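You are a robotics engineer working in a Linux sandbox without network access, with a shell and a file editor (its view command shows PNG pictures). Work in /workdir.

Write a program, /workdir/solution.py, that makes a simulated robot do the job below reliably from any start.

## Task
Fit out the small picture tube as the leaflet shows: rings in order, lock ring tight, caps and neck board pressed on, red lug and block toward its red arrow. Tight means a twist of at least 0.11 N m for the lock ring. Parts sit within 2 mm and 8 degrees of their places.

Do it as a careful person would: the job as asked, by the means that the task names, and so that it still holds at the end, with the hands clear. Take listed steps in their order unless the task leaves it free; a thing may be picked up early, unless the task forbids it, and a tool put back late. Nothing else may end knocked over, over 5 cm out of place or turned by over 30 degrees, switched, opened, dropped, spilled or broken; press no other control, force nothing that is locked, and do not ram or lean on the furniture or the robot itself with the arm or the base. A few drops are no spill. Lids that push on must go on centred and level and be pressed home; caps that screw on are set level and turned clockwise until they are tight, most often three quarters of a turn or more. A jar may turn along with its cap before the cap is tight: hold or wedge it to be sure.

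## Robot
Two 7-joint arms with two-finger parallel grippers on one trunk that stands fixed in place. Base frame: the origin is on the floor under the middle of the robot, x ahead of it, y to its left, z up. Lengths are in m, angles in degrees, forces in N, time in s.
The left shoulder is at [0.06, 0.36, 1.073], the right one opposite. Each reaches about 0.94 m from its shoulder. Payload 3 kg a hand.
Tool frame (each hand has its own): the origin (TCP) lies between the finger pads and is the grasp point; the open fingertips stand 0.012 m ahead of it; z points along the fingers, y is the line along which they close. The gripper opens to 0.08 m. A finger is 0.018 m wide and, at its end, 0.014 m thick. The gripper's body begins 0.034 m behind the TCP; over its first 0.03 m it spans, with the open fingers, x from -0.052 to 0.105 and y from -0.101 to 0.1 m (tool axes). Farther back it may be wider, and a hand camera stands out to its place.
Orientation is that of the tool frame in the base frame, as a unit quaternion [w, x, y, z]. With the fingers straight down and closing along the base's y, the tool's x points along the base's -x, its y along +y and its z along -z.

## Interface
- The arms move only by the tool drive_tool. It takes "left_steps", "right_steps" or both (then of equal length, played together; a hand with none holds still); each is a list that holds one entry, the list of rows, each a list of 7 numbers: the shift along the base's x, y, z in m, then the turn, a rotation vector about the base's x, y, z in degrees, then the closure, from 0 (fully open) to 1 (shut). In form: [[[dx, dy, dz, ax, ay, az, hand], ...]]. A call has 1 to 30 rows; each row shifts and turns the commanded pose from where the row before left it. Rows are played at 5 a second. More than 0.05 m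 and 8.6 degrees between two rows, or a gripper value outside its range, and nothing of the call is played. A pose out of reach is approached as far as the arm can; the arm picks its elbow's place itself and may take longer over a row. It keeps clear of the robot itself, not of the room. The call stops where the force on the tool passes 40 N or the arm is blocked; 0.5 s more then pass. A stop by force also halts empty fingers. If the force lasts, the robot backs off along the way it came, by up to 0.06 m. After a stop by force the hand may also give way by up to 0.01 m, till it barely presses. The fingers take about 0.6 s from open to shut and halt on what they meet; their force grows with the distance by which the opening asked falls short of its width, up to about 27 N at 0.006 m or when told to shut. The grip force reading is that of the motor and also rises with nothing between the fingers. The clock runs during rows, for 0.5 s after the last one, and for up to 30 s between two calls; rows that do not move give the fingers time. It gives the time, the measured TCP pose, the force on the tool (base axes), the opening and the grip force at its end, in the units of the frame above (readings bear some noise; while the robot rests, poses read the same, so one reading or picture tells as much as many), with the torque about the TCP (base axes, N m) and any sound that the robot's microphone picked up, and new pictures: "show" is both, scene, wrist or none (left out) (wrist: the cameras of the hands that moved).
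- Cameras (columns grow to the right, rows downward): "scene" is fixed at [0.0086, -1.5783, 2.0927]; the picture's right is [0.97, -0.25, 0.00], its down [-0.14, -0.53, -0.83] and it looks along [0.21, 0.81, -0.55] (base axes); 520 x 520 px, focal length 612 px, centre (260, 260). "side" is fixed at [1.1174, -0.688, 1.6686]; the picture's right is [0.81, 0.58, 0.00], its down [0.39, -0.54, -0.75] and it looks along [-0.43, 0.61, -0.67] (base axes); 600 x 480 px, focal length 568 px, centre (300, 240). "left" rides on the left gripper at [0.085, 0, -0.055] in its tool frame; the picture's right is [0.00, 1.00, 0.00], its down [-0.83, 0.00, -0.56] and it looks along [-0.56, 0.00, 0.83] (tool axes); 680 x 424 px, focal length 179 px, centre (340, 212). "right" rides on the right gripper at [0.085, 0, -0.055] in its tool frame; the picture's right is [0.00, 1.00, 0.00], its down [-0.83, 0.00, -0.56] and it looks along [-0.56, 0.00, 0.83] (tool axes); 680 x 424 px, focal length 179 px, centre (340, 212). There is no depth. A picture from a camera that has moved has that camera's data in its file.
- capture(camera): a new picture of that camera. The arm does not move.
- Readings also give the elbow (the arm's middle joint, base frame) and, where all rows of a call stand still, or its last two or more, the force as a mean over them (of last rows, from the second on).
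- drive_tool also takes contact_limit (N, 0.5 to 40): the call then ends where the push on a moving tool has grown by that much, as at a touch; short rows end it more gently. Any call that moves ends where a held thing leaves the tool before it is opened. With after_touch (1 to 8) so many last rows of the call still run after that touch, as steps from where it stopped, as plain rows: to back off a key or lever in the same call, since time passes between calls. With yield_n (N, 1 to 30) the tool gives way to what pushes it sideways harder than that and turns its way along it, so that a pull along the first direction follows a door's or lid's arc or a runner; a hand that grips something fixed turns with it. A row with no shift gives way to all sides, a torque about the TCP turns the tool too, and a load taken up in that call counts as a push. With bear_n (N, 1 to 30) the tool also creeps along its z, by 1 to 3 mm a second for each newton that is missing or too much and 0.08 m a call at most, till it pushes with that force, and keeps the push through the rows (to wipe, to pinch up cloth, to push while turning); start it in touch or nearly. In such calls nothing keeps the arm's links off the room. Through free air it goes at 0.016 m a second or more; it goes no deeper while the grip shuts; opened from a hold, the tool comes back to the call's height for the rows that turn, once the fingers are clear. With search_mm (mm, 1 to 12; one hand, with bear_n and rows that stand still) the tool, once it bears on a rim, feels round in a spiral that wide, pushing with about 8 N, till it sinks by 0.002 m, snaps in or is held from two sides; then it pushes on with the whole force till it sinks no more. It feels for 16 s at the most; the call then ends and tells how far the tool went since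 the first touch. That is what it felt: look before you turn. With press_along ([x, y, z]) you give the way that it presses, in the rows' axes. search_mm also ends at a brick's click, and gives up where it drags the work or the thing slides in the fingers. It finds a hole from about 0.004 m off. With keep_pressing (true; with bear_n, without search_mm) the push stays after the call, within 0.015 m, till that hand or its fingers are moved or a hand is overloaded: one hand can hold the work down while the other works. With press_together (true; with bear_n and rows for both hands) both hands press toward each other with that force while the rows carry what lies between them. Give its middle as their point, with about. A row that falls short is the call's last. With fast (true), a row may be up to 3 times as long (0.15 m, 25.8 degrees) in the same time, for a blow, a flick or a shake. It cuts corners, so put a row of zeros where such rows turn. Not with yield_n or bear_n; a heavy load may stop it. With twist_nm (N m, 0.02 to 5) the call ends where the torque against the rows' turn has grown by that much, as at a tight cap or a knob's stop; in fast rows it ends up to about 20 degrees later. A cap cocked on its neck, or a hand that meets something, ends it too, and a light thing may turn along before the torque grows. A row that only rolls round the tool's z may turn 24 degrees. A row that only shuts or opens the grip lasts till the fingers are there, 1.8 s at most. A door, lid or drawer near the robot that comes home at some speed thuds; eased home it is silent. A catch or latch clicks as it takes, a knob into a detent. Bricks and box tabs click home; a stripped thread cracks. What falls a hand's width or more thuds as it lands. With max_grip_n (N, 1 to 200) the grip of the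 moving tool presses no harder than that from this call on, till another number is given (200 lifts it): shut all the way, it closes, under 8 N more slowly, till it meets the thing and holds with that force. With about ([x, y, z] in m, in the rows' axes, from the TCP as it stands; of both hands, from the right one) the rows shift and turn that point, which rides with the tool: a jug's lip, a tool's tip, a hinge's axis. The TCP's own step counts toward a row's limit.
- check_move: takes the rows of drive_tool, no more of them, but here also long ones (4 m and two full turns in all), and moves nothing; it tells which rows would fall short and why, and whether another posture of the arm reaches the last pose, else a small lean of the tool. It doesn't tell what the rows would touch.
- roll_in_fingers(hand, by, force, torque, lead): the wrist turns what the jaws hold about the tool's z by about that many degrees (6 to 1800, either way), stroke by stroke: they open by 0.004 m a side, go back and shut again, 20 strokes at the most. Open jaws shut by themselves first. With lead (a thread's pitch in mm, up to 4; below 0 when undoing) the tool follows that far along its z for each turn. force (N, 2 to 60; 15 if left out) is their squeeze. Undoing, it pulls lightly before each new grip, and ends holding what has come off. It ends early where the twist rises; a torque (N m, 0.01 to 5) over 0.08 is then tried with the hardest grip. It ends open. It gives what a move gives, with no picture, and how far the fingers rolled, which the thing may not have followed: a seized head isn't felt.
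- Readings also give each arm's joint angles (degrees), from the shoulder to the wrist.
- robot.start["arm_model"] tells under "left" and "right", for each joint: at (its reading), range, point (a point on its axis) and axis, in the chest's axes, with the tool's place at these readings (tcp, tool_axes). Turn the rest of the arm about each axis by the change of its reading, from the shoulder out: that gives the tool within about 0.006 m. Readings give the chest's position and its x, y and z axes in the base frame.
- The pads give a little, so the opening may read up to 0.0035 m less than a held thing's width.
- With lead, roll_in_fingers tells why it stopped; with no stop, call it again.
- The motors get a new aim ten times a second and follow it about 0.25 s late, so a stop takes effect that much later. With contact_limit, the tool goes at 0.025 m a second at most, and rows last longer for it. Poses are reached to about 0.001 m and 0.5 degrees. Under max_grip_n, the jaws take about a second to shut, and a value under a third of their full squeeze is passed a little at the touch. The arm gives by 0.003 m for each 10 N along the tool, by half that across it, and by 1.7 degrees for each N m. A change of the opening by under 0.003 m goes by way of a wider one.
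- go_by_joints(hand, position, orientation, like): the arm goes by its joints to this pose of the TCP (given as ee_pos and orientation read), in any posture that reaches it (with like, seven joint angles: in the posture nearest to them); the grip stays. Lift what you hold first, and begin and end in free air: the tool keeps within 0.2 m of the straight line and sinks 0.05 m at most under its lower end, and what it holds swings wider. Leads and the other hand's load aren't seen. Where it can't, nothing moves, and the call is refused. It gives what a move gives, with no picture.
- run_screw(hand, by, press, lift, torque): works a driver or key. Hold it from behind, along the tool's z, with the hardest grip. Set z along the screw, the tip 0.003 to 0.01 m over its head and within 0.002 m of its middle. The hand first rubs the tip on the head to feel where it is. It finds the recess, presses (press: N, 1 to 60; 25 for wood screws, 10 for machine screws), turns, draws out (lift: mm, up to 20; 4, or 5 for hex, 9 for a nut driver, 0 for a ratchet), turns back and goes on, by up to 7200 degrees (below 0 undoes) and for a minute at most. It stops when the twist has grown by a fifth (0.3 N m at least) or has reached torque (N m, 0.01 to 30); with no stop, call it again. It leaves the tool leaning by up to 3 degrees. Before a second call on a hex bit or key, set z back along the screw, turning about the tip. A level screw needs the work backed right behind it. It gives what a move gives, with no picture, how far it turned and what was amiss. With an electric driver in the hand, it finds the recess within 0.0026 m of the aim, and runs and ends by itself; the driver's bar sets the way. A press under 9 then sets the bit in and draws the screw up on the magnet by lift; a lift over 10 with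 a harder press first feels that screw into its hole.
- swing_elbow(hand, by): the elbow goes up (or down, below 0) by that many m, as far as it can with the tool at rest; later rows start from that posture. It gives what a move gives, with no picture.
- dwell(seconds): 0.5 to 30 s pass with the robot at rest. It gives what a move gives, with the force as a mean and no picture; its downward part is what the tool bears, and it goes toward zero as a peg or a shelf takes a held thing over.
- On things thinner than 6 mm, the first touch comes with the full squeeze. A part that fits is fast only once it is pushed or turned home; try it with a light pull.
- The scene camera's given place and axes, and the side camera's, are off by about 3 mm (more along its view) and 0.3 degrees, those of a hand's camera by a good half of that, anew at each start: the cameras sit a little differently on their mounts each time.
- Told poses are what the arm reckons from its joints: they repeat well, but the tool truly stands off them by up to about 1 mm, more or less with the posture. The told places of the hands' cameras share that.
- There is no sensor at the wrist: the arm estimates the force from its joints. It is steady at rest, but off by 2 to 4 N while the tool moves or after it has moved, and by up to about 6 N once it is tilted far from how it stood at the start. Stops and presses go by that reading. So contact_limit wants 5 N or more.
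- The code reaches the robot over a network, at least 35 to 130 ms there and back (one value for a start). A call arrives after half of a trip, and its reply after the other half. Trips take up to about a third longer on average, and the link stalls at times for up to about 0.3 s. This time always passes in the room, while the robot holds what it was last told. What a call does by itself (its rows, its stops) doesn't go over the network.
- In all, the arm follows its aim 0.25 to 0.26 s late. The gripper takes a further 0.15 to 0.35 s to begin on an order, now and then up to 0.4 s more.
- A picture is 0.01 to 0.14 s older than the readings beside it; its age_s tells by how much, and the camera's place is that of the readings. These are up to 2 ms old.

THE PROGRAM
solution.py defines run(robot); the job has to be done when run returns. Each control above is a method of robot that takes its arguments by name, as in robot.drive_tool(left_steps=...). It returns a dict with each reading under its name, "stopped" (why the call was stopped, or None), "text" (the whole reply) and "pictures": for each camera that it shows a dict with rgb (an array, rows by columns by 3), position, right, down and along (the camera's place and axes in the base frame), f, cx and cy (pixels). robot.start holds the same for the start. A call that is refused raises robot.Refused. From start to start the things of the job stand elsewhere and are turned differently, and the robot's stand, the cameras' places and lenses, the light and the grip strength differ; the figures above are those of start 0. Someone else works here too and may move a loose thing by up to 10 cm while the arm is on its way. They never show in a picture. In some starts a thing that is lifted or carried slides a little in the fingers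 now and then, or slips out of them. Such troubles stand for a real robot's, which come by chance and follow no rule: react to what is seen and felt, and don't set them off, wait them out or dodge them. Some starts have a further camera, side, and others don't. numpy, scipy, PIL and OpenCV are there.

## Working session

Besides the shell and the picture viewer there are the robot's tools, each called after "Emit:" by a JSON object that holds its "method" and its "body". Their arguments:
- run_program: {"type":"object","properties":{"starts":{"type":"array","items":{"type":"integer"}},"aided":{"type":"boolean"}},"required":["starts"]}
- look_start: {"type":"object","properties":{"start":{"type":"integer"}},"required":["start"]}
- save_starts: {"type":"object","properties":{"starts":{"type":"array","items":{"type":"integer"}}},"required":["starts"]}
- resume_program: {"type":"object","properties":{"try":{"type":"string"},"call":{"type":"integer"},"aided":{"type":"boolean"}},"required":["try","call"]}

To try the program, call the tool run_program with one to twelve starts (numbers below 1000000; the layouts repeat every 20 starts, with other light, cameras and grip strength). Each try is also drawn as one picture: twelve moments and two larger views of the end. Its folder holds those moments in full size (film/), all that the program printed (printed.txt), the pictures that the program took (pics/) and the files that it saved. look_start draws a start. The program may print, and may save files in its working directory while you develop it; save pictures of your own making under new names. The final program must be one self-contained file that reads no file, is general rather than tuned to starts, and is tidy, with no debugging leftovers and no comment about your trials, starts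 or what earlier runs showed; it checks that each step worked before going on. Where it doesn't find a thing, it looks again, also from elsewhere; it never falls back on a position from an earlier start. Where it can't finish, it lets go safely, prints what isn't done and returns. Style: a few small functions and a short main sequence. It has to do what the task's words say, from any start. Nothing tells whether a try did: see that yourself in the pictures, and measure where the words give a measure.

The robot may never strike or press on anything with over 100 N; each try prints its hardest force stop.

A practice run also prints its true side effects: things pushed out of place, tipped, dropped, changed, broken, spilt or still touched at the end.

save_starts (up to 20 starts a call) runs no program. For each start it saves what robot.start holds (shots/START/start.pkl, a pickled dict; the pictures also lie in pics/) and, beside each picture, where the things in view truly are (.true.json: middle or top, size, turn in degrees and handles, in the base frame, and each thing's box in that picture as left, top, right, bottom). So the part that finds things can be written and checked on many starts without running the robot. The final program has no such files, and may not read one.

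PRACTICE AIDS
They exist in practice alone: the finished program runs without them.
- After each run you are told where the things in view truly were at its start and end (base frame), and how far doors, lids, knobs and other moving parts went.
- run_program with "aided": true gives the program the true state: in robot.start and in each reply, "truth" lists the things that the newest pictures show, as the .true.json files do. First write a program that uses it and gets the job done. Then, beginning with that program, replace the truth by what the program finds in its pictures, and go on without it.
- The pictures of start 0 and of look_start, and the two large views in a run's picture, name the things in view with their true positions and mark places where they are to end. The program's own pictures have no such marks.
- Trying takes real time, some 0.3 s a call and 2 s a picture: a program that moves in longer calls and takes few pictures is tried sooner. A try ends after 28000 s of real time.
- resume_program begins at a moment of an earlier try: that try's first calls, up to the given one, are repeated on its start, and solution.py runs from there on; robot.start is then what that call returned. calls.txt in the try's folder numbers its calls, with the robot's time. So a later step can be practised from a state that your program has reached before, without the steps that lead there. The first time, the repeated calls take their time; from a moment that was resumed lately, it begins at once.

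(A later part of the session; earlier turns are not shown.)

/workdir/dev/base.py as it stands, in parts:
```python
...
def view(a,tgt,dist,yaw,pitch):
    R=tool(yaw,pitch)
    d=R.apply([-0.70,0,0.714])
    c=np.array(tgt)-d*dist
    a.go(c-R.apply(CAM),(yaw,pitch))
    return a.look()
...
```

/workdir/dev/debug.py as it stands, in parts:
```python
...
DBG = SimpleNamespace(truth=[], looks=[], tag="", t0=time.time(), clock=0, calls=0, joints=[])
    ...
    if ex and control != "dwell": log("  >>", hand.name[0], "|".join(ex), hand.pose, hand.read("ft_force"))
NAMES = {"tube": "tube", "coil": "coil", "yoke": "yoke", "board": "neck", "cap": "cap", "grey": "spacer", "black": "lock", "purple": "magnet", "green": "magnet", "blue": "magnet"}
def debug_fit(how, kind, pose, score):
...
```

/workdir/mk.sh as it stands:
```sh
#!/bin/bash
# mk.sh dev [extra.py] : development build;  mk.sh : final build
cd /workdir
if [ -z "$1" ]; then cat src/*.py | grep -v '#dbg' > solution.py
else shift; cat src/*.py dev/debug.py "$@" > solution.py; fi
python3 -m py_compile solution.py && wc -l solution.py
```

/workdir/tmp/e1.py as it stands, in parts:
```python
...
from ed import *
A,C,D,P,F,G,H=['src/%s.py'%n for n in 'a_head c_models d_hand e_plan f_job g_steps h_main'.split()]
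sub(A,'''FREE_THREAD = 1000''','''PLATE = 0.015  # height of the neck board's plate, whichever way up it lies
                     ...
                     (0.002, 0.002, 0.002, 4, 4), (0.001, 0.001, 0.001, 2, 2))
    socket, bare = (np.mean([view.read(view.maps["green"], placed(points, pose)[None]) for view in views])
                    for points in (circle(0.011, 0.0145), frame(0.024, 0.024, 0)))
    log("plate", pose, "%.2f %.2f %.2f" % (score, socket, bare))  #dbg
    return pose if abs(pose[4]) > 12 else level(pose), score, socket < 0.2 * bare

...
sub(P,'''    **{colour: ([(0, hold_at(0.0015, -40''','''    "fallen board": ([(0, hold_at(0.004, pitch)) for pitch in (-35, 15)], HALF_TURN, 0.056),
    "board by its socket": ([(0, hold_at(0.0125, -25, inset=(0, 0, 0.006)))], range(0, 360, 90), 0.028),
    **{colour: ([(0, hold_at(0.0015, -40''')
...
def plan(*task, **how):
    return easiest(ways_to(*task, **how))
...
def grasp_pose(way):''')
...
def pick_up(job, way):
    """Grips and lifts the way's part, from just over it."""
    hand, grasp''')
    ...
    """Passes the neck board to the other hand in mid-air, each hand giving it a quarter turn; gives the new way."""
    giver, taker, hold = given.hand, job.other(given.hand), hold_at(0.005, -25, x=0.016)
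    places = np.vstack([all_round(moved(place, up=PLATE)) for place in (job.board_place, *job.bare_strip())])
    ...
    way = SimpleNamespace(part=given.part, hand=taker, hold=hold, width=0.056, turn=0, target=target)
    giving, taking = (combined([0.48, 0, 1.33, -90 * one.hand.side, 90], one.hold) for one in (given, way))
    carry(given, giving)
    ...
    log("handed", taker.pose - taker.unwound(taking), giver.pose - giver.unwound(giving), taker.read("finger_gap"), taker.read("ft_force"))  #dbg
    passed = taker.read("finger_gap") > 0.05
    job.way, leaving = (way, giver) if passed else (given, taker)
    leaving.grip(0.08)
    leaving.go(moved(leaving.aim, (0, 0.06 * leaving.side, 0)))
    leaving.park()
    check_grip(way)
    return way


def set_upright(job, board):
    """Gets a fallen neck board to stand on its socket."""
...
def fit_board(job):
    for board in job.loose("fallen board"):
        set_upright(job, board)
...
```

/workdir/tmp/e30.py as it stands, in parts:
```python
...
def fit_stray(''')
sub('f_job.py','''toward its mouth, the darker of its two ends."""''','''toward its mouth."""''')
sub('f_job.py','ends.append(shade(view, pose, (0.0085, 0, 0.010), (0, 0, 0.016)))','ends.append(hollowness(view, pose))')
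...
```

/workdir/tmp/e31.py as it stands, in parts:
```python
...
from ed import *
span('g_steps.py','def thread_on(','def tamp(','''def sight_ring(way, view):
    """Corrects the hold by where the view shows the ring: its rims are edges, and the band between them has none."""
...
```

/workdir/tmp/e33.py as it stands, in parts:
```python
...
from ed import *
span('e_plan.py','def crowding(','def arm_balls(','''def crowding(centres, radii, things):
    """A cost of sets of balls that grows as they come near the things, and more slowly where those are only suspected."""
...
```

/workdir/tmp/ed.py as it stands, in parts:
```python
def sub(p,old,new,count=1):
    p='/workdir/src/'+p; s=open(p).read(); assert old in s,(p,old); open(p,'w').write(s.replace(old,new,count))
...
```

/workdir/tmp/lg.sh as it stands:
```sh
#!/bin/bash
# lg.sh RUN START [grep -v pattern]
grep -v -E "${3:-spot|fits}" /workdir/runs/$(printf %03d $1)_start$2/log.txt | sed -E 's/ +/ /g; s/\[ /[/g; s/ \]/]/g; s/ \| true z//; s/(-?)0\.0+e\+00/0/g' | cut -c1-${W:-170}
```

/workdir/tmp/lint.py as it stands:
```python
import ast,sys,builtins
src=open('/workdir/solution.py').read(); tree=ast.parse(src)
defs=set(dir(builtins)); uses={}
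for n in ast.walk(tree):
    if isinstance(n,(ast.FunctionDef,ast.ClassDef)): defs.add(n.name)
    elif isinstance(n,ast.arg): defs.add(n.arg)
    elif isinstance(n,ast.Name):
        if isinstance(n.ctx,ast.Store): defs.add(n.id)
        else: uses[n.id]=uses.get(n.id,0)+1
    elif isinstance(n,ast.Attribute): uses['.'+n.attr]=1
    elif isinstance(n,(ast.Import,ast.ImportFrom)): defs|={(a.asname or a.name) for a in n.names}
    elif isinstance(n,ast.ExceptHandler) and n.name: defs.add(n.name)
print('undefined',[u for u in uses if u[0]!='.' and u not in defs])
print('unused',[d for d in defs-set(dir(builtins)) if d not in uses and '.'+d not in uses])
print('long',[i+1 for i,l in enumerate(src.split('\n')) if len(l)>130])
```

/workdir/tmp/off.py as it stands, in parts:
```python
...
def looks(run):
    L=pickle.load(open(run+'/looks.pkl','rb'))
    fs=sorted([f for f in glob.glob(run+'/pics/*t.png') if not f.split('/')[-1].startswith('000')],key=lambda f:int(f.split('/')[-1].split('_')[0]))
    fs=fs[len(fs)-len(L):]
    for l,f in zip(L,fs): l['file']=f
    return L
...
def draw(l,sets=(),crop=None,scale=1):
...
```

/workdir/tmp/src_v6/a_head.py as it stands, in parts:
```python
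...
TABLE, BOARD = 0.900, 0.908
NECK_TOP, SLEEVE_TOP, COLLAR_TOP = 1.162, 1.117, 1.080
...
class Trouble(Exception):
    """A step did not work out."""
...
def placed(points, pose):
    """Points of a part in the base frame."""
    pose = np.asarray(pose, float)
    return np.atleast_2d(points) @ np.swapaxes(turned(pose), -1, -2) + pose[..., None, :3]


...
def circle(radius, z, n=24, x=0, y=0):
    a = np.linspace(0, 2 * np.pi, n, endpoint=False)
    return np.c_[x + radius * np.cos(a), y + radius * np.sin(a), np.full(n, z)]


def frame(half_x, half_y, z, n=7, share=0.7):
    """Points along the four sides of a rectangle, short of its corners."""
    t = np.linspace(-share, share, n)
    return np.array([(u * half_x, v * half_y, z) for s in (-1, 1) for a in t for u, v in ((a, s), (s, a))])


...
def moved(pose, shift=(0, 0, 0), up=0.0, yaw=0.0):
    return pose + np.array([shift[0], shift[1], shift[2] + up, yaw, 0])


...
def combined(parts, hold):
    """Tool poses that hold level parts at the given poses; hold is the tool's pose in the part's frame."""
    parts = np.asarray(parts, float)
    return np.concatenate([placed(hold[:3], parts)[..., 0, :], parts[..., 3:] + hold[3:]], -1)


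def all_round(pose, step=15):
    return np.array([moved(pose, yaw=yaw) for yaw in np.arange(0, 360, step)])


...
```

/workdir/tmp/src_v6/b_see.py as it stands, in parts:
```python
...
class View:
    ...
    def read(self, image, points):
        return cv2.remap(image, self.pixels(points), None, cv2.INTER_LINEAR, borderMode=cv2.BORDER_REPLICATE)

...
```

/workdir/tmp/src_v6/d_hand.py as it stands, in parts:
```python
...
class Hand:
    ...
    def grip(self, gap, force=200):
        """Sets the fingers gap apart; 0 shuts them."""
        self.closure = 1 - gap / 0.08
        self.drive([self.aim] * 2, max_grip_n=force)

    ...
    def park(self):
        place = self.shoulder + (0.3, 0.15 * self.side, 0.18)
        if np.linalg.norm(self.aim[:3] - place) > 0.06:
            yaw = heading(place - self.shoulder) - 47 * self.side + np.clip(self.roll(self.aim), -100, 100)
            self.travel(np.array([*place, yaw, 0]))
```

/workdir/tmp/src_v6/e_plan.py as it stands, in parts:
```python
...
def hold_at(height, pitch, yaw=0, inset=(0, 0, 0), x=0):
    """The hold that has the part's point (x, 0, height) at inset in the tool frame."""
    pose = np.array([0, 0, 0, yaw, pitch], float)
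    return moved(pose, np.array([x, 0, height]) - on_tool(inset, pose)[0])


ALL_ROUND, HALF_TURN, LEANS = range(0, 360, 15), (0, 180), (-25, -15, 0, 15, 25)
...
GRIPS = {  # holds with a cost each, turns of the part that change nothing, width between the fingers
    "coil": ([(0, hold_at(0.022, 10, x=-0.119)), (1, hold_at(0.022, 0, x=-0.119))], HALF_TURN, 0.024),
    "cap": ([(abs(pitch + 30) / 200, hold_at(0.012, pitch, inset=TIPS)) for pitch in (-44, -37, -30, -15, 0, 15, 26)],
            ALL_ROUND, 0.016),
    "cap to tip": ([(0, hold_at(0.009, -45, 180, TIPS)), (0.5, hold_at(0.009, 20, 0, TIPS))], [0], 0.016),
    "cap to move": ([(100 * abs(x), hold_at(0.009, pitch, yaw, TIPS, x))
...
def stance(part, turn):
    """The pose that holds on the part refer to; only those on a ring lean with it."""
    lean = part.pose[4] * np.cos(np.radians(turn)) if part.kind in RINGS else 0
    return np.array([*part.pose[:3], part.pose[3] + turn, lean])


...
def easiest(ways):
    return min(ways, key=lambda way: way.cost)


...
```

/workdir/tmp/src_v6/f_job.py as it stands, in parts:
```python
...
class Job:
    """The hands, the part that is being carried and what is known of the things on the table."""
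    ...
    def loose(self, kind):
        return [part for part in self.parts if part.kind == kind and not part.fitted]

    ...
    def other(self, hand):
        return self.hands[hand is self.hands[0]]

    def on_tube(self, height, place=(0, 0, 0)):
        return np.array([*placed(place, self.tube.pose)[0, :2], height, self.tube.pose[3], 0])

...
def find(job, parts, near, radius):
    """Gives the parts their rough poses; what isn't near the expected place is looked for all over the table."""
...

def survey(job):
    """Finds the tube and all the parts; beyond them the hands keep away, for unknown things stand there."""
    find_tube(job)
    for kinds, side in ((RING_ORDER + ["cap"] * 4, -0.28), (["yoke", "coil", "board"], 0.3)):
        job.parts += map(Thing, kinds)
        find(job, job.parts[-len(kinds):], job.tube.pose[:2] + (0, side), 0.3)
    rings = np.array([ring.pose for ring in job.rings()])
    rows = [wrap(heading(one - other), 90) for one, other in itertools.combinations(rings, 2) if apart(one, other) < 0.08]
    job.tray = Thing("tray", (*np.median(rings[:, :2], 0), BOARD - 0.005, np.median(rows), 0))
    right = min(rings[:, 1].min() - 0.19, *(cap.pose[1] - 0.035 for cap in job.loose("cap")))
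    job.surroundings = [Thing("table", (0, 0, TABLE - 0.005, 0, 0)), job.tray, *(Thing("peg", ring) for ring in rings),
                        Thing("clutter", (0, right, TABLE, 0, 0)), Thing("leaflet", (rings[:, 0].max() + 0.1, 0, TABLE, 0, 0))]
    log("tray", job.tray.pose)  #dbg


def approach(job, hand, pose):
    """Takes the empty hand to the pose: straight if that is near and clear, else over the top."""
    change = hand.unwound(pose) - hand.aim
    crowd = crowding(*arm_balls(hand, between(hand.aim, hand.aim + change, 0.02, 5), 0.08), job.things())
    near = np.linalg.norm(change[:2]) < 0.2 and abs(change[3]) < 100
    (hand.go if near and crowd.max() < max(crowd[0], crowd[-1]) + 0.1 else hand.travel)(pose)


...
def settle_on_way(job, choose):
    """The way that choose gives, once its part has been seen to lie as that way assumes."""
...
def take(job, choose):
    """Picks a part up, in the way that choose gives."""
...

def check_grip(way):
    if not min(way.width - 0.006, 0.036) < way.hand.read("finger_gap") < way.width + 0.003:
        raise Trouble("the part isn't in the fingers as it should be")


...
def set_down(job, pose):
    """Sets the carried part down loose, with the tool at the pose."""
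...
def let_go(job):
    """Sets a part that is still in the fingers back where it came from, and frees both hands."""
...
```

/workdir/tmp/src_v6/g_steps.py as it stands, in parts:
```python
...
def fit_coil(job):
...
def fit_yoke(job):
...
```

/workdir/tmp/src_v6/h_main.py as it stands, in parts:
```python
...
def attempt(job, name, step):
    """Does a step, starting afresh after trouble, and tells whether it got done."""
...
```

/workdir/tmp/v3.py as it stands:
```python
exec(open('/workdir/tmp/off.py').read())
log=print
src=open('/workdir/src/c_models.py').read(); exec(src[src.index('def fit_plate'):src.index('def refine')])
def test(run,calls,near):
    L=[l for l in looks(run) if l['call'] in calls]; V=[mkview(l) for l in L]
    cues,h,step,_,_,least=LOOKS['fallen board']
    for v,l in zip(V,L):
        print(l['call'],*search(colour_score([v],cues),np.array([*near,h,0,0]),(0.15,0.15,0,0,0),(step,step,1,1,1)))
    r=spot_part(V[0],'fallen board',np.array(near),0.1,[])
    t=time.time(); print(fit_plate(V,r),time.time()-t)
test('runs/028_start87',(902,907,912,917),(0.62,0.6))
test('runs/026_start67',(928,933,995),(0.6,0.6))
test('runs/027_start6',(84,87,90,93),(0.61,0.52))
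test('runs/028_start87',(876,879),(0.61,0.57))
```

```bash
cd /workdir && cat tmp/ed.py; sed -i "s#\['src/%s.py'%n#['%s.py'%n#" tmp/e1.py && python3 tmp/e1.py && sed -i 's/NAMES = {"tube": "tube",/NAMES = {"fallen board": "neck", "tube": "tube",/' dev/debug.py tmp/off.py && ./mk.sh && python3 tmp/lint.py; python3 tmp/v3.py
```

```text
def sub(p,old,new,count=1):
    p='/workdir/src/'+p; s=open(p).read(); assert old in s,(p,old); open(p,'w').write(s.replace(old,new,count))
def span(p,a,b,new):
    p='/workdir/src/'+p; s=open(p).read(); i=s.index(a); j=s.index(b,i) if b else len(s); open(p,'w').write(s[:i]+new+s[j:])
1509 solution.py
undefined []
unused ['_', 'run', '__init__']
long []
902 [0.6511 0.6906 0.923  0.     0.    ] 0.8622119
907 [0.6525 0.69   0.923  0.     0.    ] 0.7634703
912 [0.6509 0.6883 0.923  0.     0.    ] 0.8003246
917 [0.6533 0.6859 0.923  0.     0.    ] 0.7058161
plate [  0.6503   0.6886   0.9229 -86.2812  -0.375 ] 0.69 0.09 0.83
(array([  0.6503,   0.6886,   0.9229, -86.2812,  -0.    ]), np.float32(0.6902503), np.True_) 0.509063720703125
928 [0.6275 0.6502 0.923  0.     0.    ] 0.523219
933 [0.6278 0.6464 0.923  0.     0.    ] 0.3978697
995 [0.6292 0.6503 0.923  0.     0.    ] 0.6159485
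plate [  0.6242   0.647    0.9239 -82.0938   1.5   ] 0.49 0.05 0.57
(array([  0.6242,   0.647 ,   0.9239, -82.0938,   0.    ]), np.float32(0.49475658), np.True_) 0.3715641498565674
84 [0.5805 0.5178 0.923  0.     0.    ] 0.44927323
87 [0.5827 0.5137 0.923  0.     0.    ] 0.5372461
90 [0.5786 0.5188 0.923  0.     0.    ] 0.33272764
93 [0.5736 0.5098 0.923  0.     0.    ] 0.36358806
plate [ 0.5818  0.5169  0.9263  3.875  44.5625] 0.41 0.06 0.45
(array([ 0.5818,  0.5169,  0.9263,  3.875 , 44.5625]), np.float32(0.40880695), np.True_) 0.499539852142334
876 [0.6227 0.5705 0.923  0.     0.    ] 0.6230912
879 [0.6256 0.5703 0.923  0.     0.    ] 0.4991646
plate [  0.6168   0.5707   0.9233 -95.9375  -6.5625] 0.49 0.32 0.38
(array([  0.6168,   0.5707,   0.9233, -95.9375,  -0.    ]), np.float32(0.4914132), np.False_) 0.24948644638061523
```

```bash
cd /workdir && cat > tmp/v4.py <<'E'
exec(open('/workdir/tmp/off.py').read())
pose=np.array([ 0.5818,  0.5169,  0.9263,  3.875 , 44.5625])
L=[l for l in looks('runs/027_start6') if l['call'] in (84,87,90,93)]
ims=[draw(l,[placed(frame(0.028,0.028,0,9,1),pose),placed(circle(0.011,0.0145),pose)],crop=(pose[:3],40),scale=3.75) for l in L]
ims+=[draw(l,crop=(pose[:3],40),scale=3.75) for l in L]
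L=[l for l in looks('runs/028_start87') if l['call'] in (876,879)]
ims+=[draw(l,crop=((0.617,0.571,0.923),40),scale=3.75) for l in L]
W=Image.new('RGB',(1200,900))
for i,im in enumerate(ims): W.paste(im,((i%4)*300,(i//4)*300))
W.save('tmp/a.png')
E
python3 tmp/v4.py
```

```text
(no output)
```

View /workdir/tmp/a.png

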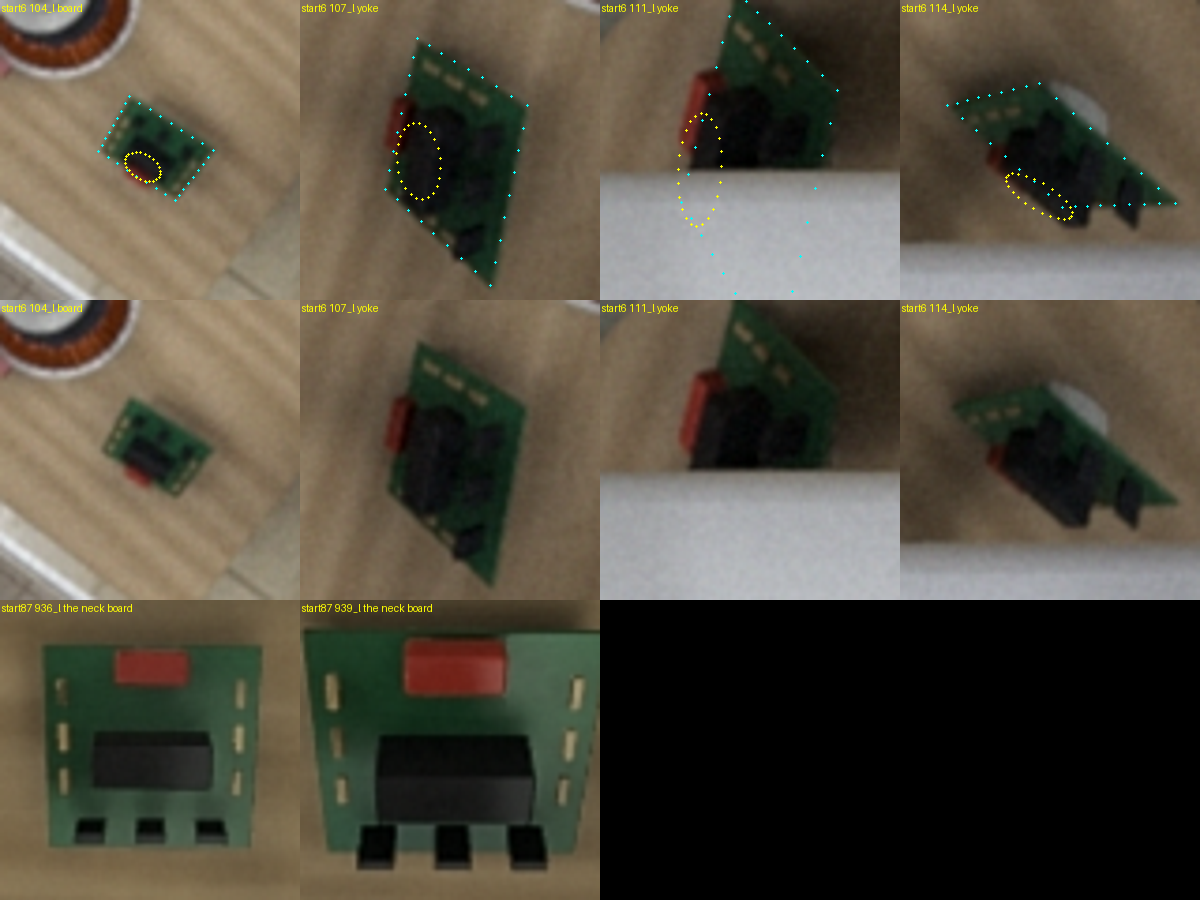

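```bash
cd /workdir && cat > tmp/e2.py <<'E'
import sys; sys.path.insert(0,'/workdir/tmp')
from ed import *
sub('c_models.py','''np.mean([view.read(view.maps["green"], placed(points, pose)[None]) for view in views])''','''np.nanmedian([view.read(view.rgb, placed(points, pose)[None]) for view in views])''')
sub('c_models.py','socket < 0.2 * bare','socket > 1.6 * bare')
E
python3 tmp/e2.py; python3 tmp/v3.py | grep -E "plate|True|False"
cat > dev/flip.py <<'E'

RNG = np.random.default_rng()

def clear_yoke(job):
    yoke = job.loose("yoke")[0]
    way = take(job, lambda: plan(job, yoke, all_round(np.r_[job.coil_place[:2], BOARD, 0, 0])))
    set_down(job, combined(way.target, way.hold))

def as_fallen(job):
    board = job.loose("board")[0]
    way = settle_on_way(job, lambda: plan(job, board, job.on_tube(NECK_TOP)[None]))
    board.kind, board.pose = "fallen board", moved(board.pose, up=PLATE, yaw=90)
    return board

def run(robot):
    job = DBG.job = Job(robot)
    survey(job)
    job.coil_place = job.loose("coil")[0].pose
    fit_coil(job)
    fit_yoke(job)
    try:
        DBG.tag = "prepare"; log("===== upturn it")
        board = as_fallen(job)
        GRIPS["handle"] = (GRIPS["board by its socket"][0], HALF_TURN, 0.030)
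        way = plan(job, board, board.pose[None], "handle")
        approach(job, way.hand, moved(grasp_pose(way), up=0.04))
        pick_up(job, way)
        way = hand_over(job, way)
        if RNG.random() < 0.6:   # back to the left side, as it is
            set_down(job, moved(combined(way.target, way.hold), up=-0.002))
            look_round(job, plan(job, board, board.pose[None]))
            board.pose, _, up = fit_plate(look_round(job, plan(job, board, board.pose[None])), board.pose)
            GRIPS["edges"] = ([(0, hold_at(0.004, 0))], range(0, 360, 90), 0.056)
            job.hands = job.hands[:1]
            way = plan(job, board, all_round(moved(job.board_place, up=PLATE)), "edges")
            job.hands = DBG.hands
            job.other(way.hand).park()
            approach(job, way.hand, moved(grasp_pose(way), up=0.04))
            pick_up(job, way)
        set_down(job, moved(combined(way.target, way.hold), up=-0.002))
        DBG.tag = "recover"; log("===== recover")
        find(job, [board], board.pose, 0.15)
        set_upright(job, board)
        DBG.tag = "prepare"; log("===== lean it")
        board = as_fallen(job)
        board.pose = moved(board.pose, yaw=90)
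        way = plan(job, board, board.pose[None])
        approach(job, way.hand, moved(grasp_pose(way), up=0.04))
        pick_up(job, way)
        lean = 48 if way.hold[4] < 0 else -48
        way.target = stance(board, way.turn) + (0, 0, 0.007, 0, lean)
        set_down(job, combined(way.target, way.hold))
        DBG.tag = "recover"; log("===== recover")
        find(job, [board], board.pose, 0.15)
        fit_board(job)
        log("FITTED")
    except Trouble as trouble:
        log("TROUBLE", trouble); print(trouble)
    let_go(job)
E
sed -i 's/^    survey(job)$/    DBG.hands = job.hands\n    survey(job)/; /^            look_round(job, plan(job, board, board.pose\[None\]))$/d' dev/flip.py; ./mk.sh dev dev/flip.py
```

```text
plate [  0.6503   0.6886   0.9229 -86.2812  -0.375 ] 0.69 159.82 67.30
(array([  0.6503,   0.6886,   0.9229, -86.2812,  -0.    ]), np.float32(0.6902503), np.True_) 0.5196962356567383
plate [  0.6242   0.647    0.9239 -82.0938   1.5   ] 0.49 211.23 98.53
(array([  0.6242,   0.647 ,   0.9239, -82.0938,   0.    ]), np.float32(0.49475658), np.True_) 0.39148545265197754
plate [ 0.5818  0.5169  0.9263  3.875  44.5625] 0.41 26.99 33.11
(array([ 0.5818,  0.5169,  0.9263,  3.875 , 44.5625]), np.float32(0.40880695), np.False_) 0.5234622955322266
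plate [  0.6168   0.5707   0.9233 -95.9375  -6.5625] 0.49 32.36 68.46
(array([  0.6168,   0.5707,   0.9233, -95.9375,  -0.    ]), np.float32(0.4914132), np.False_) 0.2600436210632324
1646 solution.py
```

```bash
cd /workdir && sed -i 's/socket > 1.6 \* bare/socket > 1.35 * bare/' src/c_models.py && ./mk.sh dev dev/flip.py
```

```text
1646 solution.py
```

Emit:
{"method": "run_program", "body": {"starts": [7,6,12,3], "aided": true}}

```text
start 7: the program crashed; ended at 352 s after 193 calls; force stops 0; side effects: pt board is still touched; picture: runs/029_start7/film.png
truly, at the start (base frame, m): small picture tube middle [0.687, 0.253, 1.031], turned 174.0 degrees; degaussing coil middle [0.624, 0.632, 0.92], turned -96.0 degrees; small yoke middle [0.627, 0.673, 0.955], turned -96.0 degrees; magnet ring middle [0.63, -0.003, 0.919], turned -9.0 degrees; magnet ring middle [0.698, 0.065, 0.919], turned 0.0 degrees; spacer ring middle [0.562, -0.071, 0.919], turned -90.0 degrees; magnet ring middle [0.562, 0.065, 0.919], turned -9.0 degrees; magnet ring middle [0.63, -0.071, 0.919], turned 0.0 degrees; spacer ring middle [0.698, -0.003, 0.919], turned -90.0 degrees; magnet ring middle [0.63, 0.065, 0.919], turned -9.0 degrees; magnet ring middle [0.562, -0.003, 0.919], turned 0.0 degrees; push-on cap middle [0.502, -0.149, 0.908], turned -153.0 degrees; push-on cap middle [0.754, -0.013, 0.908], turned -93.0 degrees; push-on cap middle [0.665, -0.182, 0.908], turned -54.0 degrees; push-on cap middle [0.753, -0.177, 0.908], turned 45.0 degrees; lock ring middle [0.698, -0.071, 0.923], turned -90.0 degrees
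truly, at the end (base frame, m): small picture tube middle [0.659, 0.258, 1.031], turned 175.0 degrees; degaussing coil middle [0.658, 0.258, 0.972], turned 175.0 degrees; small yoke middle [0.66, 0.263, 1.069], turned 173.0 degrees; magnet ring middle [0.63, -0.003, 0.919], turned -9.0 degrees; magnet ring middle [0.698, 0.065, 0.919], turned 0.0 degrees; spacer ring middle [0.562, -0.071, 0.919], turned -90.0 degrees; magnet ring middle [0.562, 0.065, 0.919], turned -9.0 degrees; magnet ring middle [0.63, -0.071, 0.919], turned 0.0 degrees; spacer ring middle [0.698, -0.003, 0.919], turned -90.0 degrees; magnet ring middle [0.63, 0.065, 0.919], turned -9.0 degrees; magnet ring middle [0.562, -0.003, 0.919], turned 0.0 degrees; push-on cap middle [0.502, -0.149, 0.908], turned -153.0 degrees; push-on cap middle [0.754, -0.013, 0.908], turned -93.0 degrees; push-on cap middle [0.665, -0.182, 0.908], turned -54.0 degrees; push-on cap middle [0.753, -0.177, 0.908], turned 45.0 degrees; lock ring middle [0.698, -0.071, 0.923], turned -90.0 degrees
the part isn't in the fingers as it should be
Traceback (most recent call last):
  File "solution.py", line 1646, in run
    let_go(job)
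    ~~~~~~^^^^^
  File "solution.py", line 1039, in let_go
    set_down(job, grasp_pose(way))
    ~~~~~~~~^^^^^^^^^^^^^^^^^^^^^^
  File "solution.py", line 1027, in set_down
    carry(way, moved(pose, up=0.025))
    ~~~~~^^^^^^^^^^^^^^^^^^^^^^^^^^^^
  File "solution.py", line 1012, in carry
    check_grip(way)
    ~~~~~~~~~~^^^^^
  File "solution.py", line 1006, in check_grip
    raise Trouble("the part isn't in the fingers as it should be")
<run_path>.Trouble: the part isn't in the fingers as it should be

start 6: the program crashed; ended at 119 s after 83 calls; force stops 0; side effects: none; picture: runs/029_start6/film.png
truly, at the start (base frame, m): small picture tube middle [0.675, 0.226, 1.031], turned -95.0 degrees; degaussing coil middle [0.613, 0.576, 0.92], turned -91.0 degrees; small yoke middle [0.612, 0.618, 0.955], turned -91.0 degrees; magnet ring middle [0.63, -0.053, 0.919], turned -9.0 degrees; magnet ring middle [0.698, 0.015, 0.919], turned 0.0 degrees; spacer ring middle [0.562, -0.121, 0.919], turned -90.0 degrees; magnet ring middle [0.562, 0.015, 0.919], turned -9.0 degrees; magnet ring middle [0.63, -0.121, 0.919], turned 0.0 degrees; spacer ring middle [0.698, -0.053, 0.919], turned -90.0 degrees; magnet ring middle [0.63, 0.015, 0.919], turned -9.0 degrees; magnet ring middle [0.562, -0.053, 0.919], turned 0.0 degrees; push-on cap middle [0.627, -0.248, 0.908], turned 55.0 degrees; push-on cap middle [0.67, -0.249, 0.908], turned -17.0 degrees; push-on cap middle [0.561, -0.285, 0.908], turned -166.0 degrees; push-on cap middle [0.534, -0.172, 0.916], turned 170.0 degrees; lock ring middle [0.698, -0.121, 0.923], turned -90.0 degrees
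truly, at the end (base frame, m): small picture tube middle [0.675, 0.226, 1.031], turned -95.0 degrees; degaussing coil middle [0.675, 0.226, 0.972], turned -95.0 degrees; small yoke middle [0.616, 0.624, 0.955], turned -88.0 degrees; magnet ring middle [0.63, -0.053, 0.919], turned -9.0 degrees; magnet ring middle [0.698, 0.015, 0.919], turned 0.0 degrees; spacer ring middle [0.562, -0.121, 0.919], turned -90.0 degrees; magnet ring middle [0.562, 0.015, 0.919], turned -9.0 degrees; magnet ring middle [0.63, -0.121, 0.919], turned 0.0 degrees; spacer ring middle [0.698, -0.053, 0.919], turned -90.0 degrees; magnet ring middle [0.63, 0.015, 0.919], turned -9.0 degrees; magnet ring middle [0.562, -0.053, 0.919], turned 0.0 degrees; push-on cap middle [0.627, -0.248, 0.908], turned 55.0 degrees; push-on cap middle [0.67, -0.249, 0.908], turned -17.0 degrees; push-on cap middle [0.561, -0.285, 0.908], turned -166.0 degrees; push-on cap middle [0.534, -0.172, 0.916], turned 170.0 degrees; lock ring middle [0.698, -0.121, 0.923], turned -90.0 degrees
Traceback (most recent call last):
  File "solution.py", line 1608, in run
    fit_yoke(job)
    ~~~~~~~~^^^^^
  File "solution.py", line 1239, in fit_yoke
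    view, lowest = look_past(way, job.on_tube(over), 0.072), YOKE_SEAT + way.hold[2] - 0.003
                   ~~~~~~~~~^^^^^^^^^^^^^^^^^^^^^^^^^^^^^^^
  File "solution.py", line 1081, in look_past
    carry(way, pose)
    ~~~~~^^^^^^^^^^^
  File "solution.py", line 1011, in carry
    way.hand.travel(pose, way.hold[2] + 0.012)
    ~~~~~~~~~~~~~~~^^^^^^^^^^^^^^^^^^^^^^^^^^^
  File "solution.py", line 566, in travel
    self.go(high(self.aim))
    ~~~~~~~^^^^^^^^^^^^^^^^
  File "solution.py", line 528, in go
    if self.drive(self.in_reach(np.vstack([between(*leg) for leg in zip(corners, corners[1:])]))):
       ~~~~~~~~~~^^^^^^^^^^^^^^^^^^^^^^^^^^^^^^^^^^^^^^^^^^^^^^^^^^^^^^^^^^^^^^^^^^^^^^^^^^^^^^^^
  File "solution.py", line 520, in drive
    raise Trouble(what)
<run_path>.Trouble: it slipped out of the fingers

start 12: the program ran to its end; ended at 432 s after 280 calls; force stops 0; side effects: none; picture: runs/029_start12/film.png
truly, at the start (base frame, m): small picture tube middle [0.684, 0.231, 1.031], turned -8.0 degrees; degaussing coil middle [0.621, 0.531, 0.92], turned -85.0 degrees; small yoke middle [0.616, 0.573, 0.955], turned -85.0 degrees; magnet ring middle [0.656, -0.036, 0.919], turned -12.0 degrees; magnet ring middle [0.727, 0.029, 0.919], turned -3.0 degrees; spacer ring middle [0.584, -0.101, 0.919], turned -93.0 degrees; magnet ring middle [0.591, 0.035, 0.919], turned -12.0 degrees; magnet ring middle [0.652, -0.104, 0.919], turned -3.0 degrees; spacer ring middle [0.724, -0.039, 0.919], turned -93.0 degrees; magnet ring middle [0.659, 0.032, 0.919], turned -12.0 degrees; magnet ring middle [0.588, -0.033, 0.919], turned -3.0 degrees; push-on cap middle [0.594, -0.24, 0.908], turned -36.0 degrees; push-on cap middle [0.492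, -0.086, 0.908], turned -14.0 degrees; push-on cap middle [0.735, -0.254, 0.908], turned 51.0 degrees; push-on cap middle [0.506, 0.011, 0.908], turned -139.0 degrees; lock ring middle [0.72, -0.107, 0.923], turned -93.0 degrees
truly, at the end (base frame, m): small picture tube middle [0.686, 0.232, 1.031], turned -8.0 degrees; degaussing coil middle [0.686, 0.231, 0.972], turned -8.0 degrees; small yoke middle [0.685, 0.227, 1.069], turned -6.0 degrees; magnet ring middle [0.656, -0.036, 0.919], turned -12.0 degrees; magnet ring middle [0.727, 0.029, 0.919], turned -3.0 degrees; spacer ring middle [0.584, -0.101, 0.919], turned -93.0 degrees; magnet ring middle [0.591, 0.035, 0.919], turned -12.0 degrees; magnet ring middle [0.652, -0.104, 0.919], turned -3.0 degrees; spacer ring middle [0.724, -0.039, 0.919], turned -93.0 degrees; magnet ring middle [0.659, 0.032, 0.919], turned -12.0 degrees; magnet ring middle [0.588, -0.033, 0.919], turned -3.0 degrees; push-on cap middle [0.594, -0.24, 0.908], turned -36.0 degrees; push-on cap middle [0.492, -0.086, 0.908], turned -14.0 degrees; push-on cap middle [0.735, -0.254, 0.908], turned 51.0 degrees; push-on cap middle [0.506, 0.011, 0.908], turned -139.0 degrees; lock ring middle [0.72, -0.107, 0.923], turned -93.0 degrees

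start 3: the program ran to its end; ended at 306 s after 198 calls; force stops 1, the hardest at 54 N; side effects: pt board on the floor; picture: runs/029_start3/film.png
truly, at the start (base frame, m): small picture tube middle [0.674, 0.282, 1.031], turned -92.0 degrees; degaussing coil middle [0.672, 0.608, 0.92], turned -87.0 degrees; small yoke middle [0.669, 0.649, 0.955], turned -87.0 degrees; magnet ring middle [0.697, 0.004, 0.919], turned -8.0 degrees; magnet ring middle [0.764, 0.073, 0.919], turned 1.0 degrees; spacer ring middle [0.631, -0.065, 0.919], turned -89.0 degrees; magnet ring middle [0.628, 0.071, 0.919], turned -8.0 degrees; magnet ring middle [0.699, -0.064, 0.919], turned 1.0 degrees; spacer ring middle [0.765, 0.005, 0.919], turned -89.0 degrees; magnet ring middle [0.696, 0.072, 0.919], turned -8.0 degrees; magnet ring middle [0.629, 0.003, 0.919], turned 1.0 degrees; push-on cap middle [0.616, -0.224, 0.908], turned 66.0 degrees; push-on cap middle [0.53, 0.231, 0.908], turned 166.0 degrees; push-on cap middle [0.549, -0.05, 0.908], turned 20.0 degrees; push-on cap middle [0.693, -0.205, 0.908], turned -84.0 degrees; lock ring middle [0.767, -0.063, 0.923], turned -89.0 degrees
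truly, at the end (base frame, m): small picture tube middle [0.674, 0.282, 1.031], turned -92.0 degrees; degaussing coil middle [0.674, 0.282, 0.972], turned -92.0 degrees; small yoke middle [0.669, 0.282, 1.069], turned -90.0 degrees; magnet ring middle [0.697, 0.004, 0.919], turned -8.0 degrees; magnet ring middle [0.764, 0.073, 0.919], turned 1.0 degrees; spacer ring middle [0.631, -0.065, 0.919], turned -89.0 degrees; magnet ring middle [0.628, 0.071, 0.919], turned -8.0 degrees; magnet ring middle [0.699, -0.064, 0.919], turned 1.0 degrees; spacer ring middle [0.765, 0.005, 0.919], turned -89.0 degrees; magnet ring middle [0.696, 0.072, 0.919], turned -8.0 degrees; magnet ring middle [0.629, 0.003, 0.919], turned 1.0 degrees; push-on cap middle [0.616, -0.224, 0.908], turned 66.0 degrees; push-on cap middle [0.53, 0.231, 0.908], turned 166.0 degrees; push-on cap middle [0.549, -0.05, 0.908], turned 20.0 degrees; push-on cap middle [0.693, -0.205, 0.908], turned -84.0 degrees; lock ring middle [0.767, -0.063, 0.923], turned -89.0 degrees
the hand met something
```

```bash
cd /workdir && for s in 7 12 3; do echo "--- $s"; W=260 tmp/lg.sh 29 $s "fits|spot" | sed -n '/upturn it/,$p'; done
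```

```text
--- 7
[100 190] ===== upturn it
[100 190] way board None left 0.1 [0.6158 0.5717 0.94 -5.625 0.] [0.6554 0.2565 1.194 264.5938 0.]
[108 201] fine board [0.6172 0.5723 0.908 -96.125 0.] 0.41 
[114 209] took [-0.0002 -0.0007 -0.0004 0.1841 0.1189] 0.0291
[123 227] handed [-0.0004 -0.0013 -0.0001 -0.5455 0.1097] [0. -0.0005 -0.0003 0.1173 0.4023] 0.055 [1.6 2.2 0.9]
[135 244] >> r stopped in row 6 (right hand): touch [0.5612 -0.117 0.9292 90. -24.8465] [-1.7 0.1 2.6]
[136 246] >> r stopped in row 1 (right hand): touch [0.5617 -0.1173 0.9292 90. -24.8465] [-1.3 0.4 2.1]
[138 248] ===== recover
[159 284] plate [0.5619 -0.1335 0.9232 -89.4062 -0.875] 0.66 148.68 63.93
[159 284] way board by its socket right 0.1 [0.5618 -0.131 0.9411 90.5938 -25.]
[170 304] took [-0.0006 0.0002 0.0001 -0.1084 -0.1633] 0.0269
[178 321] >> l BY JOINTS [118.6 -68.8 -53.4 115.8 -26.8 49.5 -27.1] -> [65. -26.7 -33.6 113.3 46.2 59.1 -74.2] [0.4806 0.0547 1.3959 -89.7959 64.8179] [0.8 0.6 -0.4]
[181 327] handed [-0.0002 0.0009 0. 0. 0.2658] [0.0005 -0.0003 -0.0002 0.0587 -0.07] 0.055 [0.3 1.5 -0.8]
[189 342] >> l heard: thud [0.6025 0.5623 0.9506 -140.6047 -25.03] [-0.9 1.3 0.9]
[189 342] TROUBLE the part isn't in the fingers as it should be
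--- 12
[100 159] ===== upturn it
[100 159] way board None left 0.5 [0.6263 0.4711 0.94 185.625 0.] [0.684 0.2305 1.194 262.0625 0.]
[108 169] fine board [0.627 0.4711 0.908 -85.1875 0.] 0.45 
[116 184] took [0.0003 0.0001 -0.0001 -0.0992 0.3812] 0.0292
[125 202] handed [-0.0005 -0.0016 0.0011 0.4694 -0.0711] [-0.0003 0.0008 0.0001 0.3976 0.2223] 0.0554 [3. -0.6 1.4]
[137 219] >> r stopped in row 6 (right hand): touch [0.5773 -0.1472 0.931 105.0188 -25.2826] [0.4 -1.6 1.1]
[138 220] >> r stopped in row 2 (right hand): touch [0.5764 -0.1476 0.9303 104.958 -25.2351] [1.3 -0.7 0.3]
[140 223] ===== recover
[159 248] plate [0.5808 -0.1654 0.9231 -75.375 0.375] 0.67 156.91 55.52
[159 248] way board by its socket right 0.1 [0.5802 -0.163 0.9411 104.625 -25.]
[170 268] took [0. 0.0001 -0.0009 0.0908 0.11] 0.0272
[179 285] handed [0.0002 0.0008 0.0009 1.1295 0.2862] [0.0002 0.0003 -0.001 0.8032 0.288] 0.0554 [-1.2 -1.8 -0.2]
[191 303] >> l stopped in row 6 (left hand): touch [0.6135 0.4626 0.929 -143.9752 -24.7592] [-0.5 -0.1 3.4]
[203 315] plate [0.627 0.4717 0.9229 124.875 -1.] 0.49 39.14 68.10
[203 315] ===== lean it
[203 315] way board None left 0.1 [0.627 0.4717 0.9399 394.875 0.] [0.684 0.2305 1.194 262.0625 0.]
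[211 328] fine board [0.6271 0.471 0.9079 124.8438 0.] 0.45 
[217 338] took [0.0006 -0.0002 -0.0001 -0.011 -0.0472] 0.0554
[224 347] ===== recover
[240 367] plate [0.6126 0.4854 0.9229 -56. 0.3125] 0.48 42.79 64.27
[240 367] way board board left 0.1 [0.6126 0.4854 0.9399 214. 0.] [0.684 0.2305 1.194 262.0625 0.]
[248 380] fine board [0.6126 0.4848 0.908 123.7188 0.] 0.37 
[248 380] way board board left 0.1 [0.6126 0.4848 0.94 393.7188 0.] [0.684 0.2305 1.194 262.0625 0.]
[256 394] fine board [0.6124 0.4851 0.908 123.8125 0.] 0.43 
[261 401] took [-0.0001 0.0003 0.0004 0.1235 0.0334] 0.0292
[268 411] neck [0.0019 0.0011] 0.87 tube [0.686 0.2317 0.9 -7.9375 0.] 0.66 err [-0. -0.3] yaw 0 z 1.031 tilt 0
[272 415] >> l stopped in row 3 (left hand): touch [0.6856 0.2316 1.1946 -97.7036 -0.] [-0.7 -1.5 2.1]
[272 415] down [-0.0004 -0.0001 0.0146 0.2339 -0.] [-0.7 -1.5 2.1]
[273 423] >> l the left tool went since the first touch: [-0.0012, -0.0002, -0.0076]|heard: snap|stopped in row 10 (left hand): it sank and bears again, or is held from two sides [0.6845 0.2315 1.1847 -98.2721 -0.1238] [0.2 2.6 1.3]
[273 423] pressed True [-0.0015 -0.0002 0.0047 -0.3346 -0.1238] [0.2 2.6 1.3]
[275 425] FITTED
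--- 3
[106 148] ===== upturn it
[106 148] way board None left 0.1 [0.6745 0.5491 0.94 3.75 0.] [0.6745 0.2828 1.194 -1.5312 0.]
[114 160] fine board [0.6759 0.5479 0.908 -86.6875 0.] 0.36 
[120 168] took [0.0004 0.0001 -0.0006 -0.0904 0.1599] 0.0292
[129 185] handed [-0.0006 -0.0013 -0.0004 0.364 -0.2259] [0.0003 0.0008 -0.0007 -0.1024 -0.1136] 0.055 [2.7 0. 2.4]
[140 202] >> r stopped in row 6 (right hand): touch [0.6211 -0.1131 0.9308 119.978 -24.8826] [-0.1 -1.1 1.2]
[141 203] >> r stopped in row 1 (right hand): touch [0.6213 -0.1131 0.9307 120.0714 -24.9918] [-0.8 -1.1 1.7]
[143 205] ===== recover
[167 249] plate [0.6292 -0.1269 0.9233 -59.9062 -0.375] 0.82 141.21 50.68
[167 249] way board by its socket right 0.1 [0.6279 -0.1247 0.9412 120.0938 -25.]
[178 269] took [-0.0001 0.0005 -0. -0.1215 -0.0543] 0.0271
[187 286] handed [-0.0001 -0.0002 -0.0014 -0.5402 -0.2508] [-0.0003 0. -0.0003 0. 0.0419] 0.0554 [1.4 -0.6 -3.]
[188 292] >> r heard: thud [0.4797 -0.0178 1.3322 90. 65.0419] [-0.3 1.2 2.8]
[189 293] >> r stopped in row 2 (left hand): the force on the tool passed its limit at 54 N (the readings are from after the stop) (hand on the other arm) [0.4729 -0.0393 1.3312 90.2774 64.6379] [1.2 -0.2 1.1]
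[189 293] TROUBLE the hand met something
```

View /workdir/runs/029_start7/film.png

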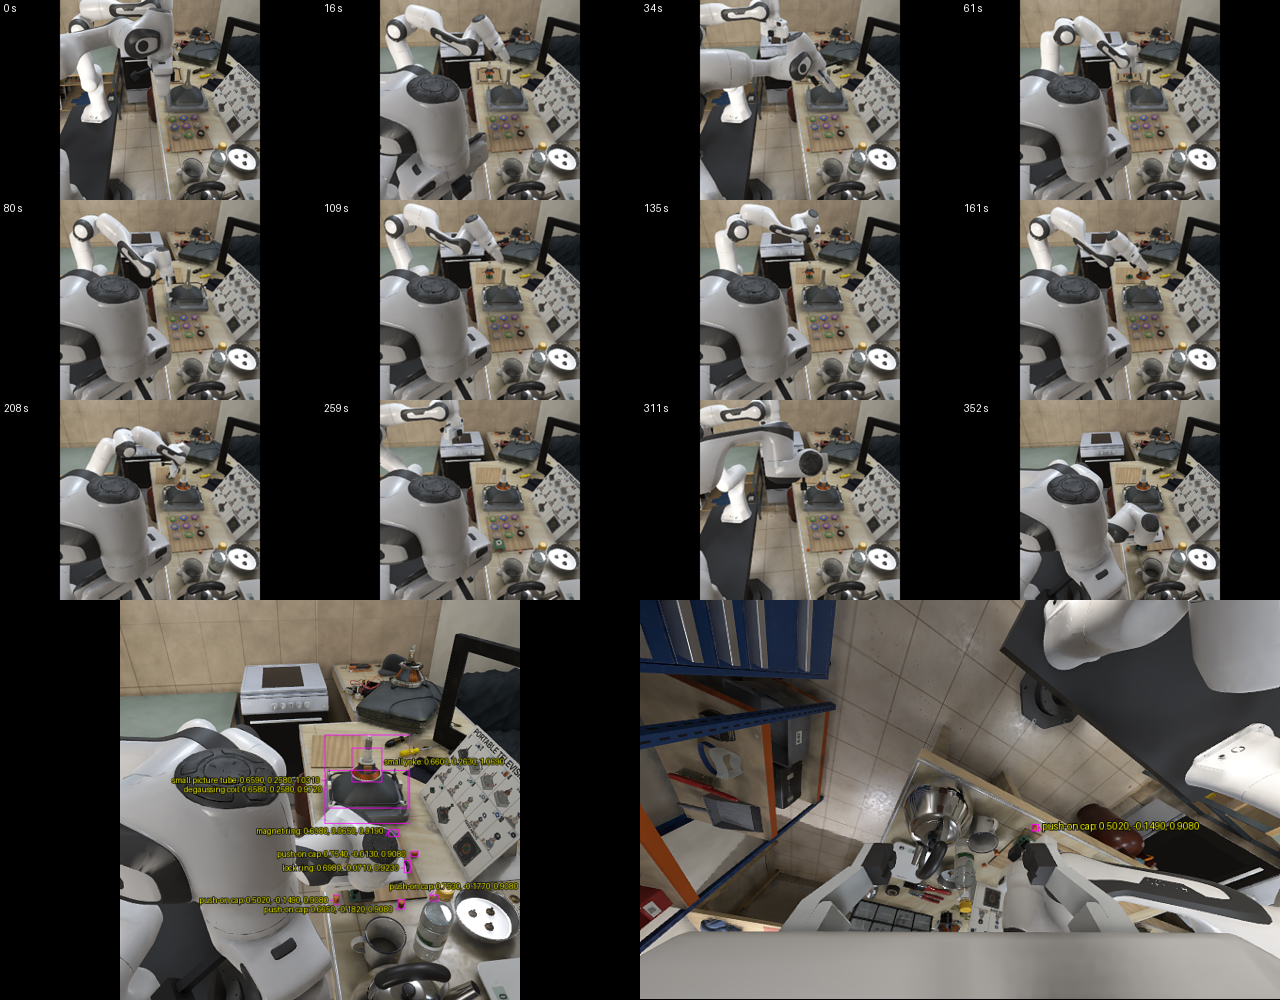

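```bash
cd /workdir && tail -22 runs/029_start7/calls.txt | cut -c1-260; tail -8 runs/029_start3/calls.txt | cut -c1-260
```

```text
172 307.5 s drive_tool
173 310.7 s drive_tool
174 311.5 s drive_tool
175 312.3 s drive_tool
176 317.9 s drive_tool
177 318.9 s drive_tool
178 321.4 s go_by_joints
179 322.4 s drive_tool
180 325.2 s drive_tool
181 327.1 s drive_tool
182 328.7 s drive_tool
183 329.7 s drive_tool
184 330.5 s drive_tool
185 334.2 s drive_tool
186 335.1 s drive_tool
187 335.9 s drive_tool
188 339.4 s drive_tool
189 342.3 s drive_tool
190 343.3 s drive_tool
191 345.6 s drive_tool
192 349.8 s drive_tool
193 351.9 s drive_tool
191 294.9 s drive_tool
192 295.7 s drive_tool
193 299.1 s drive_tool
194 299.9 s drive_tool
195 300.9 s drive_tool
196 301.6 s drive_tool
197 304.9 s drive_tool
198 305.7 s drive_tool
```

```bash
cd /workdir && cat > tmp/e3.py <<'E'
import sys; sys.path.insert(0,'/workdir/tmp')
from ed import *
G='g_steps.py'
sub(G,'hold_at(0.005, -25, x=0.016)','hold_at(0.006, -25, x=0.020)')
sub(G,'[0.48, 0, 1.33, -90','[0.58, -0.04, 1.3, -90')
sub('e_plan.py','hold_at(0.0125, -25, inset=(0, 0, 0.006))','hold_at(0.0135, -25, inset=(0, 0, 0.006), x=-0.001)')
sub(G,'''    job.way, leaving = (way, giver) if passed else (given, taker)
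    leaving.grip(0.08)
''','''    if passed:
        job.way, way.part.pose = way, target
    leaving = job.other(job.way.hand)
    leaving.grip(leaving.read("finger_gap") + 0.006)
''')
sub(G,'''    passed = taker.read("finger_gap") > 0.05
    if passed:''','''    if taker.read("finger_gap") > 0.05:''')
sub(G,'''    leaving.park()
    check_grip(way)
    return way''','''    leaving.park()
    if leaving is taker:
        raise Trouble("the other hand didn't get hold of the neck board")
    return way''')
sub('f_job.py','''def check_grip(way):
''','''def check_grip(way):
    if way.part.kind == "fallen board": log("gap", way.hand.read("finger_gap"))  #dbg
''')
E
python3 tmp/e3.py
python3 - <<'E'
s=open('/workdir/dev/flip.py').read()
s=s.replace('''    fit_coil(job)
    fit_yoke(job)
''','''    attempt(job, "coil", fit_coil)
    attempt(job, "yoke", fit_yoke)
    job.mishaps = []
''')
s=s.replace('''        board.pose = moved(board.pose, yaw=90)
        way = plan(job, board, board.pose[None])
''','''        GRIPS["a"], GRIPS["b"] = ([(0, hold_at(0.004, -35))], [0], 0.056), ([(0, hold_at(0.004, 15))], [180], 0.056)
        way = easiest(plan(job, board, moved(board.pose, yaw=t)[None], g) for g, t in (("a", 0), ("b", 180)))
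''').replace('RNG.random() < 0.6','RNG.random() < 0.75').replace('''    let_go(job)
''','''    with suppress(Trouble): let_go(job)
''')
open('/workdir/dev/flip.py','w').write(s)
E
./mk.sh dev dev/flip.py
```

```text
1650 solution.py
```

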